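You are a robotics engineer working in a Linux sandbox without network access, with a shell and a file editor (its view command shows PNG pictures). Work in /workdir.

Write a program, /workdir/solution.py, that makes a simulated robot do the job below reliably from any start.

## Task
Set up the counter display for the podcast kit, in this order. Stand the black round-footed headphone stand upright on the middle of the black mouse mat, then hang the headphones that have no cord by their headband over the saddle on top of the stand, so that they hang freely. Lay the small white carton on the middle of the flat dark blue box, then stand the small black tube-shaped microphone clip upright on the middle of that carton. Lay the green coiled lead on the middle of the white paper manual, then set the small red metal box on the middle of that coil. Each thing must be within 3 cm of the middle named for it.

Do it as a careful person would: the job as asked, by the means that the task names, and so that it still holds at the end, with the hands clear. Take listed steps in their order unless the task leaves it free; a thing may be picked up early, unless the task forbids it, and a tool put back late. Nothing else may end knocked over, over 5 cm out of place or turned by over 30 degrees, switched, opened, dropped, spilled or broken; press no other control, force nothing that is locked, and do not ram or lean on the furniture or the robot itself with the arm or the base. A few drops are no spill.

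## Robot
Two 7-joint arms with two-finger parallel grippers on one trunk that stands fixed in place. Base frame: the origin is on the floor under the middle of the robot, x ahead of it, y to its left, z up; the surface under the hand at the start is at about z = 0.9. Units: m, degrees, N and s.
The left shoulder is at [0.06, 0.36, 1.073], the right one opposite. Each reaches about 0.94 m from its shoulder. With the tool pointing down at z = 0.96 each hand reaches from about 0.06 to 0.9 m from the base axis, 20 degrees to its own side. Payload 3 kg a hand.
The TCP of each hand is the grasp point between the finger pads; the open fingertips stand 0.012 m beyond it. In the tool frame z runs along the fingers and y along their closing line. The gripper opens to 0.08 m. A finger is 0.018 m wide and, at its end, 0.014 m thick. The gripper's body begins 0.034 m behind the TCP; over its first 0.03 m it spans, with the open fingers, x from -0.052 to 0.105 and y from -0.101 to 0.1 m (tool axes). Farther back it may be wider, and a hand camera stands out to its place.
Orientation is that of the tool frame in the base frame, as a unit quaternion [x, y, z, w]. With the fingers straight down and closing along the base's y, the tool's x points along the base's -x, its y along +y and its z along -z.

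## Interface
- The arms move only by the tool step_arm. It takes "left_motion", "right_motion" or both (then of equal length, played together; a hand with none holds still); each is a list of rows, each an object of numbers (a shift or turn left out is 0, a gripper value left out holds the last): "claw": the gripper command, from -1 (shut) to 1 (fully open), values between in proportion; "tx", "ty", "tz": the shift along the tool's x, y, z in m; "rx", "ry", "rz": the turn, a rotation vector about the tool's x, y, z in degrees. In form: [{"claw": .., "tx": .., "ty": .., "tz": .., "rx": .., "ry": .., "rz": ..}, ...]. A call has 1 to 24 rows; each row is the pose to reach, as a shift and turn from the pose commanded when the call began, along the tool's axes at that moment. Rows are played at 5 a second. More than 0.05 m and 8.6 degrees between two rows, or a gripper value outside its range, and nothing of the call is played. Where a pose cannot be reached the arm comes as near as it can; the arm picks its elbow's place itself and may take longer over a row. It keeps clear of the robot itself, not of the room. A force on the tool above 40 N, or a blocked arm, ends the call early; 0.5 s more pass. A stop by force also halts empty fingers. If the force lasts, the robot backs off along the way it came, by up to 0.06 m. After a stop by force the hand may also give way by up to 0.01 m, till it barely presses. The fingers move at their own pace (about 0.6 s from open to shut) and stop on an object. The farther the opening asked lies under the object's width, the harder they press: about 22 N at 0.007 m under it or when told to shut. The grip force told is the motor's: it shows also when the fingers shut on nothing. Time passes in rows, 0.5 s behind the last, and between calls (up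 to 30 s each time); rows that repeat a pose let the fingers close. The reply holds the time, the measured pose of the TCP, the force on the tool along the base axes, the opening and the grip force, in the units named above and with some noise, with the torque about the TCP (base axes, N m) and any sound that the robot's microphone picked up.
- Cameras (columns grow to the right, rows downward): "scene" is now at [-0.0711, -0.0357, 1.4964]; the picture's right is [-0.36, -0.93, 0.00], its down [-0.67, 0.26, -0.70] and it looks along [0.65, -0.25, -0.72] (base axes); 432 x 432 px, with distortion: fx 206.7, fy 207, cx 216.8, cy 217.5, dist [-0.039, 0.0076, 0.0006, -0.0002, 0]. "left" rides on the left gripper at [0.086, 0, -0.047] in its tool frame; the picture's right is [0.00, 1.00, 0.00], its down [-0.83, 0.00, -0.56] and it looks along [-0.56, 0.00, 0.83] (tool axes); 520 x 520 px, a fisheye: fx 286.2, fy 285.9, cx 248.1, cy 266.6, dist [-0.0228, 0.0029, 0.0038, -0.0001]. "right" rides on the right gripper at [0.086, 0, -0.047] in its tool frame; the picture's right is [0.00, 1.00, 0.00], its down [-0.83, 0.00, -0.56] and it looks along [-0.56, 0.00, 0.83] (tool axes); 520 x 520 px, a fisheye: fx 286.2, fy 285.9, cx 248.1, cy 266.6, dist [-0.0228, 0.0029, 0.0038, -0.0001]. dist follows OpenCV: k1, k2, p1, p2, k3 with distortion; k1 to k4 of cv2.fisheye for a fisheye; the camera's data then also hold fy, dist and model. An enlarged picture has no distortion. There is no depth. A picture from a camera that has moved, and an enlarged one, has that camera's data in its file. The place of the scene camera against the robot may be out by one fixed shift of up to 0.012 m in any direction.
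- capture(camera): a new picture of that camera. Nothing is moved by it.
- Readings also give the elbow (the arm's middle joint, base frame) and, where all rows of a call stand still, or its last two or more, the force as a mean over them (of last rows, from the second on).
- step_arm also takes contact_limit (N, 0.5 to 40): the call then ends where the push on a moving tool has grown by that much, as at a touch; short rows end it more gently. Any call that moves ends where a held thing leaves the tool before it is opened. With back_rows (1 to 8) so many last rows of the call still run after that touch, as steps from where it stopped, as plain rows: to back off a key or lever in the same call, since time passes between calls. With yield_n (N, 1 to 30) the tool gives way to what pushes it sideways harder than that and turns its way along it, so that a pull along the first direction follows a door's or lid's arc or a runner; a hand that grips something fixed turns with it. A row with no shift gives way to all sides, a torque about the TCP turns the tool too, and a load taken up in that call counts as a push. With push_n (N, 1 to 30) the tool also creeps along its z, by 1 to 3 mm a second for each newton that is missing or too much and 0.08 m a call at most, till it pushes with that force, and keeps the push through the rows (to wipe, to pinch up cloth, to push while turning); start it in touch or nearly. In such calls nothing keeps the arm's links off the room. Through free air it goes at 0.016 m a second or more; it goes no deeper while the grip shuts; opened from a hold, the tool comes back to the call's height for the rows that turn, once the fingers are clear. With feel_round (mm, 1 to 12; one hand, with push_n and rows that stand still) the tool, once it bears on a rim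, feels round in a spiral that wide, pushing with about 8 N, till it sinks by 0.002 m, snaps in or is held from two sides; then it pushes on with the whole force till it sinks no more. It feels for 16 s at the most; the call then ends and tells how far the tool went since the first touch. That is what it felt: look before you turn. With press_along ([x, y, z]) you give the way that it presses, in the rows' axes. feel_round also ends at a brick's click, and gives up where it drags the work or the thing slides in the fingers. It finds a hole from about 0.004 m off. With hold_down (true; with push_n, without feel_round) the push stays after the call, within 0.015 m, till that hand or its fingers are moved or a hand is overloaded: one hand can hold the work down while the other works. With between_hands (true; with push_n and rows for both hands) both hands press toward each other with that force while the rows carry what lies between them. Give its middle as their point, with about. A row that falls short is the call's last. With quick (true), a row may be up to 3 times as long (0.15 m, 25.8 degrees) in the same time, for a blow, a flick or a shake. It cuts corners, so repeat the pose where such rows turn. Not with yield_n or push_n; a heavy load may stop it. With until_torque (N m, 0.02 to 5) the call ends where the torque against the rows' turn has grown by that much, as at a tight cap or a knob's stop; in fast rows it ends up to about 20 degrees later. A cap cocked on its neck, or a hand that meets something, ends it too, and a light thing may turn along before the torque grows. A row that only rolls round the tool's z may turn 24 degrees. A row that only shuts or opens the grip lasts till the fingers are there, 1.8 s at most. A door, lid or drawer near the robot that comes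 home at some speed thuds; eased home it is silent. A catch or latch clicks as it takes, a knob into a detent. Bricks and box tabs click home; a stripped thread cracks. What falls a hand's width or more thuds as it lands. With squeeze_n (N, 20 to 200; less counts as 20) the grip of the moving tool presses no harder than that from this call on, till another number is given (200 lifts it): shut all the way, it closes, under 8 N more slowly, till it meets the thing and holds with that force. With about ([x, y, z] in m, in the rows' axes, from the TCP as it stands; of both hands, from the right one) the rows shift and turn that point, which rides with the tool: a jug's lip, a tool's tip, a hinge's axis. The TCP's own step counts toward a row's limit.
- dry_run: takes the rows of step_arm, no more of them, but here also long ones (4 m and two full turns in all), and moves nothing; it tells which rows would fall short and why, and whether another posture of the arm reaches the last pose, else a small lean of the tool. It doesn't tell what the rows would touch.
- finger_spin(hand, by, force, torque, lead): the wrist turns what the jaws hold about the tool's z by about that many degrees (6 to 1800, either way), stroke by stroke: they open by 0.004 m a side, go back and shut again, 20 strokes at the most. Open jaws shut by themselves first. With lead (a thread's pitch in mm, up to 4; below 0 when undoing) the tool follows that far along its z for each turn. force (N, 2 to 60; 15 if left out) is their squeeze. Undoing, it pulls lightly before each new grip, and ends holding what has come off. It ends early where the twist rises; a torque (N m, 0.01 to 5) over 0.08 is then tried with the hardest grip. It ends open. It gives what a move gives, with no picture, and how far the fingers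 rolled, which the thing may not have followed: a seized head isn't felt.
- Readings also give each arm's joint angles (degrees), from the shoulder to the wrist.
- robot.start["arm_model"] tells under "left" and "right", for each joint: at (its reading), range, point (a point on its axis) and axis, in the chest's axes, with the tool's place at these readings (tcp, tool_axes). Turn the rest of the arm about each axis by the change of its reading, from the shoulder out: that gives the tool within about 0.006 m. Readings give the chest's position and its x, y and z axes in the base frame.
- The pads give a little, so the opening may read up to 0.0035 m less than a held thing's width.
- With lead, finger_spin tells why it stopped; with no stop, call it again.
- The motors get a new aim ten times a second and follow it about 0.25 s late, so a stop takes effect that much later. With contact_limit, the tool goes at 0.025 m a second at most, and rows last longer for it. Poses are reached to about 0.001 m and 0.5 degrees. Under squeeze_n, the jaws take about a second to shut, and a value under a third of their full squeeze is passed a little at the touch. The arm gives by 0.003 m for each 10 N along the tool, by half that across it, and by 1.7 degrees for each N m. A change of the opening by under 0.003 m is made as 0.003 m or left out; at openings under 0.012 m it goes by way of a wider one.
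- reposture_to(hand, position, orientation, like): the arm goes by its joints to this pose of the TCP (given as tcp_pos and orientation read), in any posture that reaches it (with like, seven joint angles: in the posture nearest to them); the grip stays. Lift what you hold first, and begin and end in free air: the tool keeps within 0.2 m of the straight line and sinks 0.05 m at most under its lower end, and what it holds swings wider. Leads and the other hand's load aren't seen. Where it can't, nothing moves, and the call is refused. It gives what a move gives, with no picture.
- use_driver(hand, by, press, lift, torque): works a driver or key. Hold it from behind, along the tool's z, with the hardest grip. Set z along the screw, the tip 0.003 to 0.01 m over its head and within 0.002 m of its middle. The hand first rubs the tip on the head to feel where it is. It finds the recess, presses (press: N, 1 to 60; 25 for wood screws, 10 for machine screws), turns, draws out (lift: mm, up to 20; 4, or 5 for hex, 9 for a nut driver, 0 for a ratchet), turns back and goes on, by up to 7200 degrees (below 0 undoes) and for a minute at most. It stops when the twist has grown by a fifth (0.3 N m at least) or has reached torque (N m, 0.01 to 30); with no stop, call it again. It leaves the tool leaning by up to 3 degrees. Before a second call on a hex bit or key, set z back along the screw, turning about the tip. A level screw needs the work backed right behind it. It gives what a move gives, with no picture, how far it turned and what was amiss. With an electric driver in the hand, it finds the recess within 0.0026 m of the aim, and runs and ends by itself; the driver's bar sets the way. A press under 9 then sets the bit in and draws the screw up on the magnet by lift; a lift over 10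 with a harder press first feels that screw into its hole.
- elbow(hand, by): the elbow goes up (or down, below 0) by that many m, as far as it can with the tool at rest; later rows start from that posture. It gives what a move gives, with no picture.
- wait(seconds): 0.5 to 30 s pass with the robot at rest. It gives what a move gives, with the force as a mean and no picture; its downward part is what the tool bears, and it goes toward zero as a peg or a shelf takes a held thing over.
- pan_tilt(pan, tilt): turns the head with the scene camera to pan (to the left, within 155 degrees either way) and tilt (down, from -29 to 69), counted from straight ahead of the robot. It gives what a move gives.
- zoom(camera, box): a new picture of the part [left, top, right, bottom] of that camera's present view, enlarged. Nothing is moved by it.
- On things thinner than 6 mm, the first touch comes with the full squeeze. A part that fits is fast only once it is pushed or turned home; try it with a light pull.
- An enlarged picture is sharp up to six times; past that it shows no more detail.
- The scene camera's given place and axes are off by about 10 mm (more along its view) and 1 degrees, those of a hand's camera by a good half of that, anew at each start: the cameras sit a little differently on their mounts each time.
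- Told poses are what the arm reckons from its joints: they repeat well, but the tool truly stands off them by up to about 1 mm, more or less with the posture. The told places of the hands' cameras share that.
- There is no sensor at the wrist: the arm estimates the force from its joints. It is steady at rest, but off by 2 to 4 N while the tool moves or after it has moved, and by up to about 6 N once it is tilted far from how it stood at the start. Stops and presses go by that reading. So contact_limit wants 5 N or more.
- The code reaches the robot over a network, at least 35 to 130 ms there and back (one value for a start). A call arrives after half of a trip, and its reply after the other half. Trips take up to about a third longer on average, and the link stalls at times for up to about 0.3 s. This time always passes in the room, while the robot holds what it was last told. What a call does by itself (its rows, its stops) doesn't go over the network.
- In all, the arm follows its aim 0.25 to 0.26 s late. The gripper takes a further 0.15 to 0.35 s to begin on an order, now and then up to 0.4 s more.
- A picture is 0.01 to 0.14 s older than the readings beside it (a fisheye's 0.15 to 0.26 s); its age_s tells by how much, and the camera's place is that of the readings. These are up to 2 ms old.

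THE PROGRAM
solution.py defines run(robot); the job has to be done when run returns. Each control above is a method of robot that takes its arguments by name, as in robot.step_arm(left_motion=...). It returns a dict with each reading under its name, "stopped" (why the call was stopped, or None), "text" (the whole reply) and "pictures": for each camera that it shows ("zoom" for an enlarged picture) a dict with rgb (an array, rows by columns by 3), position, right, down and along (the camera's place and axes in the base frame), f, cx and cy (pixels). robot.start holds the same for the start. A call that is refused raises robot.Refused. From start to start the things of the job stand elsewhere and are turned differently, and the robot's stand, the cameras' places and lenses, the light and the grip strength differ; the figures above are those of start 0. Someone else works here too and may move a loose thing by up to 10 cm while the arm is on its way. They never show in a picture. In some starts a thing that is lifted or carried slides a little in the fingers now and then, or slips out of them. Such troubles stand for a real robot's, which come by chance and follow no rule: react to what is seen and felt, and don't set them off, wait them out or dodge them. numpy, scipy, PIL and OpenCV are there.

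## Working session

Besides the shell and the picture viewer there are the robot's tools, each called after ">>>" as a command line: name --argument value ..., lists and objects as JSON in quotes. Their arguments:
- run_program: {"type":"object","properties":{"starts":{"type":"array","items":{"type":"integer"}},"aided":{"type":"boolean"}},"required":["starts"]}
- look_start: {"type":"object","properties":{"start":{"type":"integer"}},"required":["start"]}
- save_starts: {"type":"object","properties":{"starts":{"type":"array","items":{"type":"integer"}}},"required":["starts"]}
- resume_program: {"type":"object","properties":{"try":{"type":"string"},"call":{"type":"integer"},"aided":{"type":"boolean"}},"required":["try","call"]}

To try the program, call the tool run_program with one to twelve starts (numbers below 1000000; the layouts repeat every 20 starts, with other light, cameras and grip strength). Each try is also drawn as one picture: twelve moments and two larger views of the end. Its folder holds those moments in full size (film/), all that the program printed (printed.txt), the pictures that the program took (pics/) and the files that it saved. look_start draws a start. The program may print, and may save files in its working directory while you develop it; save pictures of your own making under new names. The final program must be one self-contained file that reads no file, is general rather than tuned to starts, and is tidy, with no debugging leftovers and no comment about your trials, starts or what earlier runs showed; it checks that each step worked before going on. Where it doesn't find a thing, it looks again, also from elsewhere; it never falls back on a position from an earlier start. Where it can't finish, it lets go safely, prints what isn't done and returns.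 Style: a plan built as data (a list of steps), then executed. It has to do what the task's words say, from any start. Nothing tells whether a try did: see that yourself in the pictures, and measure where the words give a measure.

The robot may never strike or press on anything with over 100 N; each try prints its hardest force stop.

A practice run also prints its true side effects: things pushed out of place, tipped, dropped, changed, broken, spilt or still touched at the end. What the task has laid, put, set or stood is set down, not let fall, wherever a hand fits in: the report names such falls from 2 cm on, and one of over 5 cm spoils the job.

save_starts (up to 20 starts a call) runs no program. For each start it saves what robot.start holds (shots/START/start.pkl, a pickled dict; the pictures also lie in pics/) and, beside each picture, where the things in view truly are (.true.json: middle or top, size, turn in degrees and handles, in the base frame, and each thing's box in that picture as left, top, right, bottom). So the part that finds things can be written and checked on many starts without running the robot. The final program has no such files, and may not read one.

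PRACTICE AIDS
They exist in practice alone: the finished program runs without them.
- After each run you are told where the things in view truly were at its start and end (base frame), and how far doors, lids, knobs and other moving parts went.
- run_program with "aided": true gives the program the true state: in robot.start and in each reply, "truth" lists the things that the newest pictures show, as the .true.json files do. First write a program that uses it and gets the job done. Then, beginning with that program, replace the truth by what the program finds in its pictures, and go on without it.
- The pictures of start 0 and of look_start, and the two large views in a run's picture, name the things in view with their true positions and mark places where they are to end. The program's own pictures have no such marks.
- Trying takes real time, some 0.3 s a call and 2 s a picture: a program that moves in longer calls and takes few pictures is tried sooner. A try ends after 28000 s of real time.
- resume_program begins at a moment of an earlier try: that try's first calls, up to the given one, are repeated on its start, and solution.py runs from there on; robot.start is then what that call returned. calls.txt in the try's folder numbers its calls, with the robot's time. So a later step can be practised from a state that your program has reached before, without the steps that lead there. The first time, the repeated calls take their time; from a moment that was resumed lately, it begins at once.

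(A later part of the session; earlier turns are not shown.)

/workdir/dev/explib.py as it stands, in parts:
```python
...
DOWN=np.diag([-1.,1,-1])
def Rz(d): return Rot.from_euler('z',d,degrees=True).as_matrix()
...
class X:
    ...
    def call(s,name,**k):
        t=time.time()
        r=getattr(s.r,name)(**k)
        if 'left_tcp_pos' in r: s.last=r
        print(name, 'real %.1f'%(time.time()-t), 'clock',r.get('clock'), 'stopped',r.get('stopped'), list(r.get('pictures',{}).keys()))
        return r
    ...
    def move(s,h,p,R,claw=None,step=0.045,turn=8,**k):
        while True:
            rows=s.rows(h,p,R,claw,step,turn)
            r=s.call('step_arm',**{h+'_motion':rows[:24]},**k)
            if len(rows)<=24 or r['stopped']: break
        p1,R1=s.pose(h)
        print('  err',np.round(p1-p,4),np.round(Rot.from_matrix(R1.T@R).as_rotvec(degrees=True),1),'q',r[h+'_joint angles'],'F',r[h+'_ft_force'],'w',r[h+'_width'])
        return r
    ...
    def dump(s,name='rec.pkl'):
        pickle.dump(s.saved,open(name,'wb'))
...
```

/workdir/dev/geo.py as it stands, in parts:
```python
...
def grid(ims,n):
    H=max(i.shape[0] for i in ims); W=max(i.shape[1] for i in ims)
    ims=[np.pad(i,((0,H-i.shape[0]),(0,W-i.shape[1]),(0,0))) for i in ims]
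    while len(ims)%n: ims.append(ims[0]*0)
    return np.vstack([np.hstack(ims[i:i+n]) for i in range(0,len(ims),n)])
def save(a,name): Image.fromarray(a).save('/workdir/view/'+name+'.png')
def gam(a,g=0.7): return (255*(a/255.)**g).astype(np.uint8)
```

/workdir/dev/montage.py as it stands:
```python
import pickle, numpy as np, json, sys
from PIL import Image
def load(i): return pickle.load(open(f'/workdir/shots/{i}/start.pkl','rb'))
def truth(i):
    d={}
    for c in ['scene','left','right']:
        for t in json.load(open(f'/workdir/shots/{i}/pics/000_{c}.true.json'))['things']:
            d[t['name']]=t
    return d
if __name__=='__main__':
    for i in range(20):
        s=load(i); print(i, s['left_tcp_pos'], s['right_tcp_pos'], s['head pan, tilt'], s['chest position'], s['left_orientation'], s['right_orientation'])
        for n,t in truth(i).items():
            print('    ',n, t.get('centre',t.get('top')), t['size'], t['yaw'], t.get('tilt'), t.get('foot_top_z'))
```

```bash
cd /workdir; cat > dev/col.py <<'E'
from geo import *
def ramp(v,a,b): return np.clip((v-a)/(b-a),0,1)
def maps(rgb):
    im=cv2.GaussianBlur(rgb.astype(np.float32),(0,0),0.7)
    f=im[::3,::3].reshape(-1,3); w=f[(f[:,0]>1.12*f[:,2])&(f[:,1]>50)&(f[:,1]>0.75*f[:,0])&(f[:,1]<1.05*f[:,0])]
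    n=im/np.median(w,0); lum=n.mean(2); l=np.log(n+0.04); r,g,b=l[...,0],l[...,1],l[...,2]
    blue=ramp(1.5*b-0.5*r-g,0.8,1.05)*ramp(n[...,2],0.3,0.45)
    green=ramp(g-(r+b)/2,0.06,0.3); red=ramp(r-g,0.2,0.5)
    white=ramp(b-r,0.2,0.42)*ramp(lum,0.7,1.05)
    dark=ramp(lum,0.75,0.4)*(1-blue)*(1-green)*(1-red)
    wood=ramp(b-r,0.35,0.2)*ramp(lum,0.45,0.65)*(1-red)*(1-green)
    return dict(blue=blue,green=green,red=red,white=white,dark=dark,wood=wood)
def vis(m):
    c=dict(blue=(0,0,255),green=(0,255,0),red=(255,0,0),white=(255,255,255),dark=(160,0,160),wood=(90,70,0))
    return np.clip(sum(m[k][...,None]*np.array(c[k]) for k in c),0,255).astype(np.uint8)
if __name__=='__main__':
    ims=[]
    for i,c in [(4,'right'),(4,'left'),(8,'right'),(18,'left'),(10,'right'),(11,'left'),(27,'right'),(33,'left')]:
        im=load(i)['pictures'][c]['rgb']; ims.append(vis(maps(im))[40:400])
    save(grid(ims,4),'a')
E
cd dev; python3 col.py
```

```text
(no output)
```

View /workdir/view/a.png

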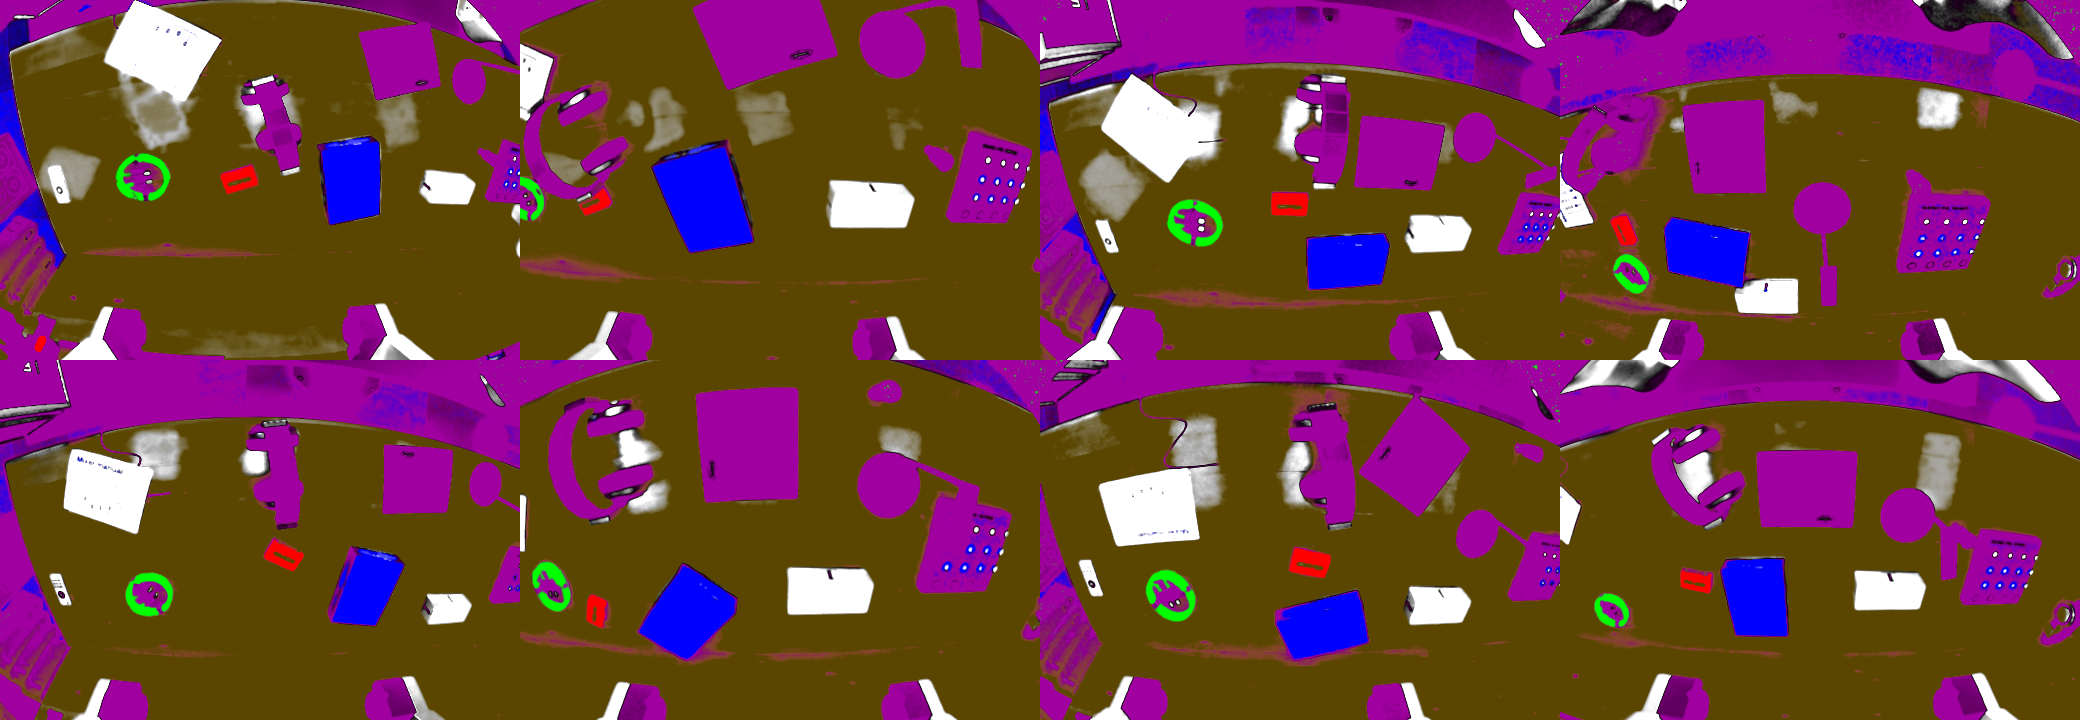

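```bash
cd /workdir; cat > dev/e5.py <<'E'
def run(robot):
    x=X(robot)
    def cap(h,tag):
        r=x.call('capture',camera=h); x.saved.append((tag,r['pictures'][h]))
    def grip(h,c,n=5):
        r=x.call('step_arm',**{h+'_motion':[{'claw':c}]*n}); print('  grip w',r[h+'_width'],r[h+'_grip_force'],r[h+'_ft_force'])
    def weigh(h):
        r=x.call('wait',seconds=0.5); print('  weigh',r[h+'_ft_force'],r[h+'_ft_torque'],r[h+'_width'],r[h+'_grip_force'])
    def repos(h,p,yaw):
        r=x.call('reposture_to',hand=h,position=list(map(float,p)),orientation=list(map(float,Rot.from_matrix(Rz(yaw)@DOWN).as_quat()))); print(r['text'][:200].split('clock')[0],r[h+'_tcp_pos'],r[h+'_joint angles'])
    def job(h,tag,p,yaw,q,yaw2,zc,open_=1.0,hover=0.1):
        R=Rz(yaw)@DOWN; R2=Rz(yaw2)@DOWN; p=np.array(p); q=np.array(q)
        x.move(h,p+[0,0,hover],R,claw=open_); cap(h,tag+' hover')
        x.move(h,p,R,step=0.02); cap(h,tag+' at'); weigh(h); grip(h,-1)
        x.move(h,[p[0],p[1],zc],R,step=0.02); weigh(h); cap(h,tag+' lifted')
        x.move(h,[q[0],q[1],zc],R2,step=0.03,turn=6); weigh(h); cap(h,tag+' over')
        x.move(h,q+[0,0,0.012],R2,step=0.02)
        r=x.move(h,q-[0,0,0.015],R2,step=0.002,contact_limit=6); print('  touch',r[h+'_tcp_pos'],r['stopped']); weigh(h)
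        grip(h,open_); x.move(h,q+[0,0,0.08],R2,step=0.02); cap(h,tag+' after')
    x.move('right',[0.35,-0.55,1.35],DOWN)
    x.move('left',[0.45,0.0,1.3],Rz(-97)@DOWN)
    job('left','stand',[0.524,0.048,1.116],-97,[0.362,-0.203,1.119],-97,1.15,0.4)
    repos('left',[0.35,0.3,1.35],-20)
    x.move('right',[0.371,-0.469,1.25],Rz(-81)@DOWN)
    job('right','hp',[0.371,-0.469,1.104],-81,[0.362,-0.203,1.135],-7,1.35,0.6)
    x.move('right',[0.5,-0.2,1.25],Rz(90)@DOWN)
    x.move('right',[0.631,-0.161,1.15],Rz(90)@DOWN)
    job('right','carton',[0.631,-0.161,0.947],90,[0.745,-0.424,0.997],78,1.04)
    x.move('right',[0.6,-0.55,1.15],Rz(-40)@DOWN,claw=-1)
    x.move('right',[0.74,-0.658,0.99],Rz(-40)@DOWN)
    r=x.move('right',[0.74,-0.658,0.915],Rz(-40)@DOWN,step=0.004,contact_limit=6); print('probe',r['right_tcp_pos'],r['stopped'])
    x.move('right',[0.74,-0.658,1.0],Rz(-40)@DOWN)
    d=Rz(50)@[0.056,0,0]
    job('right','coil',np.array([0.74,-0.658,0.919])+d,-40,np.array([0.447,-0.734,0.930])+d,-40,0.98,0.0)
    x.move('right',[0.594,-0.572,1.05],Rz(-100)@DOWN)
    job('right','red',[0.594,-0.572,0.918],-100,[0.447,-0.734,0.955],-40,1.0)
    x.dump()
E
cat dev/explib.py dev/e5.py > solution.py
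```

```text
(no output)
```

>>> run_program --starts '[0]'

```text
start 0: the program ran to its end; ended at 144 s after 101 calls; force stops 1, the hardest at 40 N; side effects: none; picture: runs/007_start0/film.png
truly, at the start (base frame, m): headphone stand middle [0.524, 0.048, 1.011], turned 173.0 degrees; mouse mat middle [0.362, -0.203, 0.901], turned -48.0 degrees; spare headphones middle [0.371, -0.469, 1.004], turned 99.0 degrees; headphone stand saddle top [0.524, 0.048, 1.121], turned 173.0 degrees; microphone carton middle [0.631, -0.161, 0.93], turned 0.0 degrees; adapter box middle [0.745, -0.424, 0.925], turned 168.0 degrees; microphone clip middle [0.349, 0.101, 0.935], turned 75.0 degrees; coiled lead middle [0.74, -0.658, 0.915], turned 140.0 degrees; manual middle [0.447, -0.734, 0.907], turned 78.0 degrees; direct box middle [0.594, -0.572, 0.912], turned 80.0 degrees
truly, at the end (base frame, m): headphone stand middle [0.577, 0.024, 1.011], turned -176.0 degrees; mouse mat middle [0.362, -0.203, 0.901], turned -48.0 degrees; spare headphones middle [0.382, -0.052, 0.938], turned 174.0 degrees; headphone stand saddle top [0.577, 0.024, 1.121], turned -176.0 degrees; microphone carton middle [0.745, -0.425, 0.98], turned -12.0 degrees; adapter box middle [0.745, -0.424, 0.925], turned 168.0 degrees; microphone clip middle [0.349, 0.101, 0.935], turned 75.0 degrees; coiled lead middle [0.445, -0.738, 0.927], turned 140.0 degrees; manual middle [0.447, -0.735, 0.907], turned 77.0 degrees; direct box middle [0.449, -0.736, 0.952], turned 140.0 degrees; offcut of cable middle [0.338, -0.703, 0.883]; rear case latch middle [0.17, -0.826, 1.174], turned to -0.0 degrees (shut 0.0, open 80.0); remote control middle [0.67, -0.98, 0.907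], turned -90.0 degrees; case lid middle [0.081, -0.817, 1.06], turned to 0.0 degrees (shut 0.0, open 88.0); microphone case middle [0.099, -0.896, 1.074], turned -168.0 degrees
truly, parts that move: rear case latch turns from 0 (shut) to 80 (open) degrees: -0 at the start, -0 to -0 on the way, -0 at the end; channel four level knob turns from 0 (shut) to 270 (open) degrees: 110 at the start, 110 to 110 on the way, 110 at the end; channel four bass knob turns from 0 (shut) to 270 (open) degrees: 70 at the start, 70 to 70 on the way, 70 at the end; channel four treble knob turns from 0 (shut) to 270 (open) degrees: 135 at the start, 135 to 135 on the way, 135 at the end; channel three level knob turns from 0 (shut) to 270 (open) degrees: 160 at the start, 160 to 160 on the way, 160 at the end; channel three bass knob turns from 0 (shut) to 270 (open) degrees: 110 at the start, 110 to 110 on the way, 110 at the end; channel three treble knob turns from 0 (shut) to 270 (open) degrees: 70 at the start, 70 to 70 on the way, 70 at the end; channel four input slides from 0 (shut) to 0 (open) mm: -0 at the start, -0 to -0 on the way, -0 at the end
21.9 stopped None []
  err [0.0001 0.0005 0.0004] [ 0.4  0.3 -0.2] q [6.8, 6.2, -29.2, 115.0, 3.2, 59.3, 76.4] F [-0.3, -0.5, 0.7] w 0.0403
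step_arm real 2.6 clock 123.2 stopped None []
  err [0.     0.     0.0005] [-0.1 -0.1  0.4] q [6.2, 8.6, -28.8, 116.9, 5.2, 55.7, 74.3] F [0.4, -0.8, 0.0] w 0.0801
capture real 1.5 clock None stopped None ['right']
step_arm real 2.8 clock 125.2 stopped None []
  err [-0.0003  0.0002  0.0003] [-0.  -0.2 -0.1] q [4.2, 18.0, -26.4, 121.3, 11.8, 43.2, 70.3] F [-1.1, -0.4, 0.9] w 0.0801
capture real 1.5 clock None stopped None ['right']
wait real 2.2 clock 126.5 stopped None []
  weigh [-0.8, -0.4, 0.4] [0.31, 0.15, -0.01] 0.0801 0.0
step_arm real 4.2 clock 128.7 stopped None []
  grip w 0.0499 21.5 [-0.8, -0.4, 0.3]
step_arm real 6.1 clock 130.4 stopped None []
  err [-0.0004  0.0004 -0.0012] [-0.1 -0.2 -0.1] q [5.7, 10.1, -28.3, 118.2, 6.1, 53.1, 74.2] F [-0.1, -1.7, -2.2] w 0.0499
wait real 2.4 clock 131.5 stopped None []
  weigh [-0.1, -1.6, -2.0] [0.16, -0.15, 0.07] 0.0499 22.4
capture real 1.5 clock None stopped None ['right']
step_arm real 5.5 clock 134.5 stopped None []
  err [ 0.001  -0.0007  0.0005] [-0.2  0.3 -0.2] q [-9.5, 3.8, -34.8, 125.8, 2.5, 50.9, -5.5] F [-0.5, -0.4, -2.3] w 0.0499
wait real 1.8 clock 135.6 stopped None []
  weigh [-0.5, -0.3, -2.3] [-0.06, 0.01, 0.14] 0.0499 22.2
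capture real 1.8 clock None stopped None ['right']
step_arm real 1.9 clock 136.8 stopped None []
  err [0.     0.0002 0.0004] [ 0.2 -0.1 -0.2] q [-10.1, 7.3, -34.3, 127.4, 5.9, 46.9, -8.1] F [-0.5, -1.5, -2.7] w 0.0499
step_arm real 4.0 clock 138.7 stopped stopped in row 6 (right hand): the force on the tool changed by as much as was asked; the commanded pose now lies on the row's line, as far along as the tool got []
  err [ 0.0003 -0.0002  0.0208] [ 0.2 -0.2 -0.1] q [-10.3, 8.1, -34.1, 127.5, 6.5, 46.2, -8.5] F [-0.2, -1.9, -2.4] w 0.0499
  touch [0.4473, -0.7342, 0.9608] stopped in row 6 (right hand): the force on the tool changed by as much as was asked; the commanded pose now lies on the row's line, as far along as the tool got
wait real 2.2 clock 139.8 stopped None []
  weigh [-0.2, -2.0, -1.6] [0.24, 0.0, 0.08] 0.0499 21.8
step_arm real 2.8 clock 141.9 stopped None []
  grip w 0.0798 0.1 [-0.4, -1.9, -0.9]
step_arm real 1.7 clock 143.3 stopped None []
  err [-0.0002  0.0008 -0.0002] [ 0.1 -0.   0.2] q [-9.7, 0.5, -34.4, 123.6, 0.5, 56.0, -4.6] F [0.0, -1.2, -0.5] w 0.0798
capture real 2.1 clock None stopped None ['right']
```

```bash
cd /workdir; d=$(ls -d runs/*| tail -1); grep -E "grip|weigh|touch|probe|repos|stopped [^N]" -A0 $d/printed.txt | grep -v '^--' | cut -c1-200; python3 - <<'E'
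import sys; sys.path.insert(0,'dev')
from geo import *
import glob
d=pickle.load(open(sorted(glob.glob('runs/*/rec.pkl'))[-1],'rb'))
save(gam(grid([cv2.resize(p['rgb'],(380,380),interpolation=cv2.INTER_AREA) for t,p in d],5)),'a')
E
```

```text
  weigh [-5.6, 3.9, 28.9] [0.13, -0.9, 0.09] 0.0549 0.2
  grip w 0.0 16.9 [5.9, 2.9, 37.2]
  weigh [3.3, 1.0, 18.7] [0.01, 0.02, -0.01] 0.0 17.3
  weigh [0.4, -0.3, 0.4] [0.1, 0.35, -0.07] 0.0 17.3
  touch [0.3621, -0.2035, 1.1045] None
  weigh [0.9, 0.1, 1.0] [-0.05, 0.19, 0.07] 0.0 17.4
  grip w 0.0564 0.1 [0.9, 0.2, 1.0]
reposture_to real 4.3 clock 30.5 stopped None []
  weigh [0.2, -1.6, 0.4] [0.21, 0.19, -0.01] 0.064 0.0
  grip w 0.0359 21.8 [0.1, -1.7, 0.4]
  weigh [-1.2, -1.2, -2.7] [0.17, -0.11, 0.07] 0.0359 22.0
  weigh [-1.0, -1.7, -3.1] [0.04, -0.01, 0.06] 0.0359 22.0
  touch [0.362, -0.2033, 1.1197] None
  weigh [-1.0, -1.4, -2.7] [0.1, 0.09, 0.1] 0.0359 21.9
  grip w 0.064 0.2 [-0.8, -1.3, -0.3]
  weigh [0.3, -2.1, 1.1] [0.14, 0.07, 0.06] 0.0798 0.1
  grip w 0.0692 21.4 [0.0, -1.9, 3.6]
  weigh [-0.5, -0.8, -3.6] [0.15, -0.08, -0.02] 0.0692 22.0
  weigh [-0.2, -0.8, -2.6] [-0.01, 0.22, -0.07] 0.0692 22.1
step_arm real 4.7 clock 82.7 stopped stopped in row 10 (right hand): the force on the tool changed by as much as was asked; the commanded pose now lies on the row's line, as far along as the tool got 
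  touch [0.7452, -0.4242, 0.997] stopped in row 10 (right hand): the force on the tool changed by as much as was asked; the commanded pose now lies on the row's line, as far along as the tool got
  weigh [0.4, -0.8, -0.7] [-0.02, 0.14, -0.06] 0.0692 21.8
  grip w 0.0801 0.0 [0.6, -1.1, 0.1]
step_arm real 5.8 clock 96.8 stopped stopped in row 16 (right hand): the force on the tool changed by as much as was asked; the commanded pose now lies on the row's line, as far along as the tool got 
probe [0.7404, -0.6586, 0.9356] stopped in row 16 (right hand): the force on the tool changed by as much as was asked; the commanded pose now lies on the row's line, as far along as the tool got
  weigh [-4.3, 0.9, 24.8] [-0.64, 0.55, -0.01] 0.0403 1.1
step_arm real 5.9 clock 105.6 stopped stopped in row 1 (right hand): the force on the tool passed its limit at 40 N (the readings are from after the stop); the commanded pose is now the measured one [
  grip w 0.0174 22.2 [-1.1, -1.3, 3.3]
  weigh [-1.0, -0.9, -2.5] [0.16, -0.01, -0.09] 0.0174 21.9
  weigh [0.7, 0.2, -2.5] [0.21, -0.01, 0.05] 0.0174 22.2
step_arm real 4.7 clock 114.8 stopped stopped in row 4 (right hand): the force on the tool changed by as much as was asked; the commanded pose now lies on the row's line, as far along as the tool got 
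  touch [0.4831, -0.6916, 0.94] stopped in row 4 (right hand): the force on the tool changed by as much as was asked; the commanded pose now lies on the row's line, as far along as the tool got
  weigh [-0.8, 0.6, -1.8] [0.01, -0.2, -0.05] 0.0174 22.6
  grip w 0.0403 0.0 [-0.5, 0.7, 0.3]
  weigh [-0.8, -0.4, 0.4] [0.31, 0.15, -0.01] 0.0801 0.0
  grip w 0.0499 21.5 [-0.8, -0.4, 0.3]
  weigh [-0.1, -1.6, -2.0] [0.16, -0.15, 0.07] 0.0499 22.4
  weigh [-0.5, -0.3, -2.3] [-0.06, 0.01, 0.14] 0.0499 22.2
step_arm real 4.0 clock 138.7 stopped stopped in row 6 (right hand): the force on the tool changed by as much as was asked; the commanded pose now lies on the row's line, as far along as the tool got 
  touch [0.4473, -0.7342, 0.9608] stopped in row 6 (right hand): the force on the tool changed by as much as was asked; the commanded pose now lies on the row's line, as far along as the tool got
  weigh [-0.2, -2.0, -1.6] [0.24, 0.0, 0.08] 0.0499 21.8
  grip w 0.0798 0.1 [-0.4, -1.9, -0.9]
```

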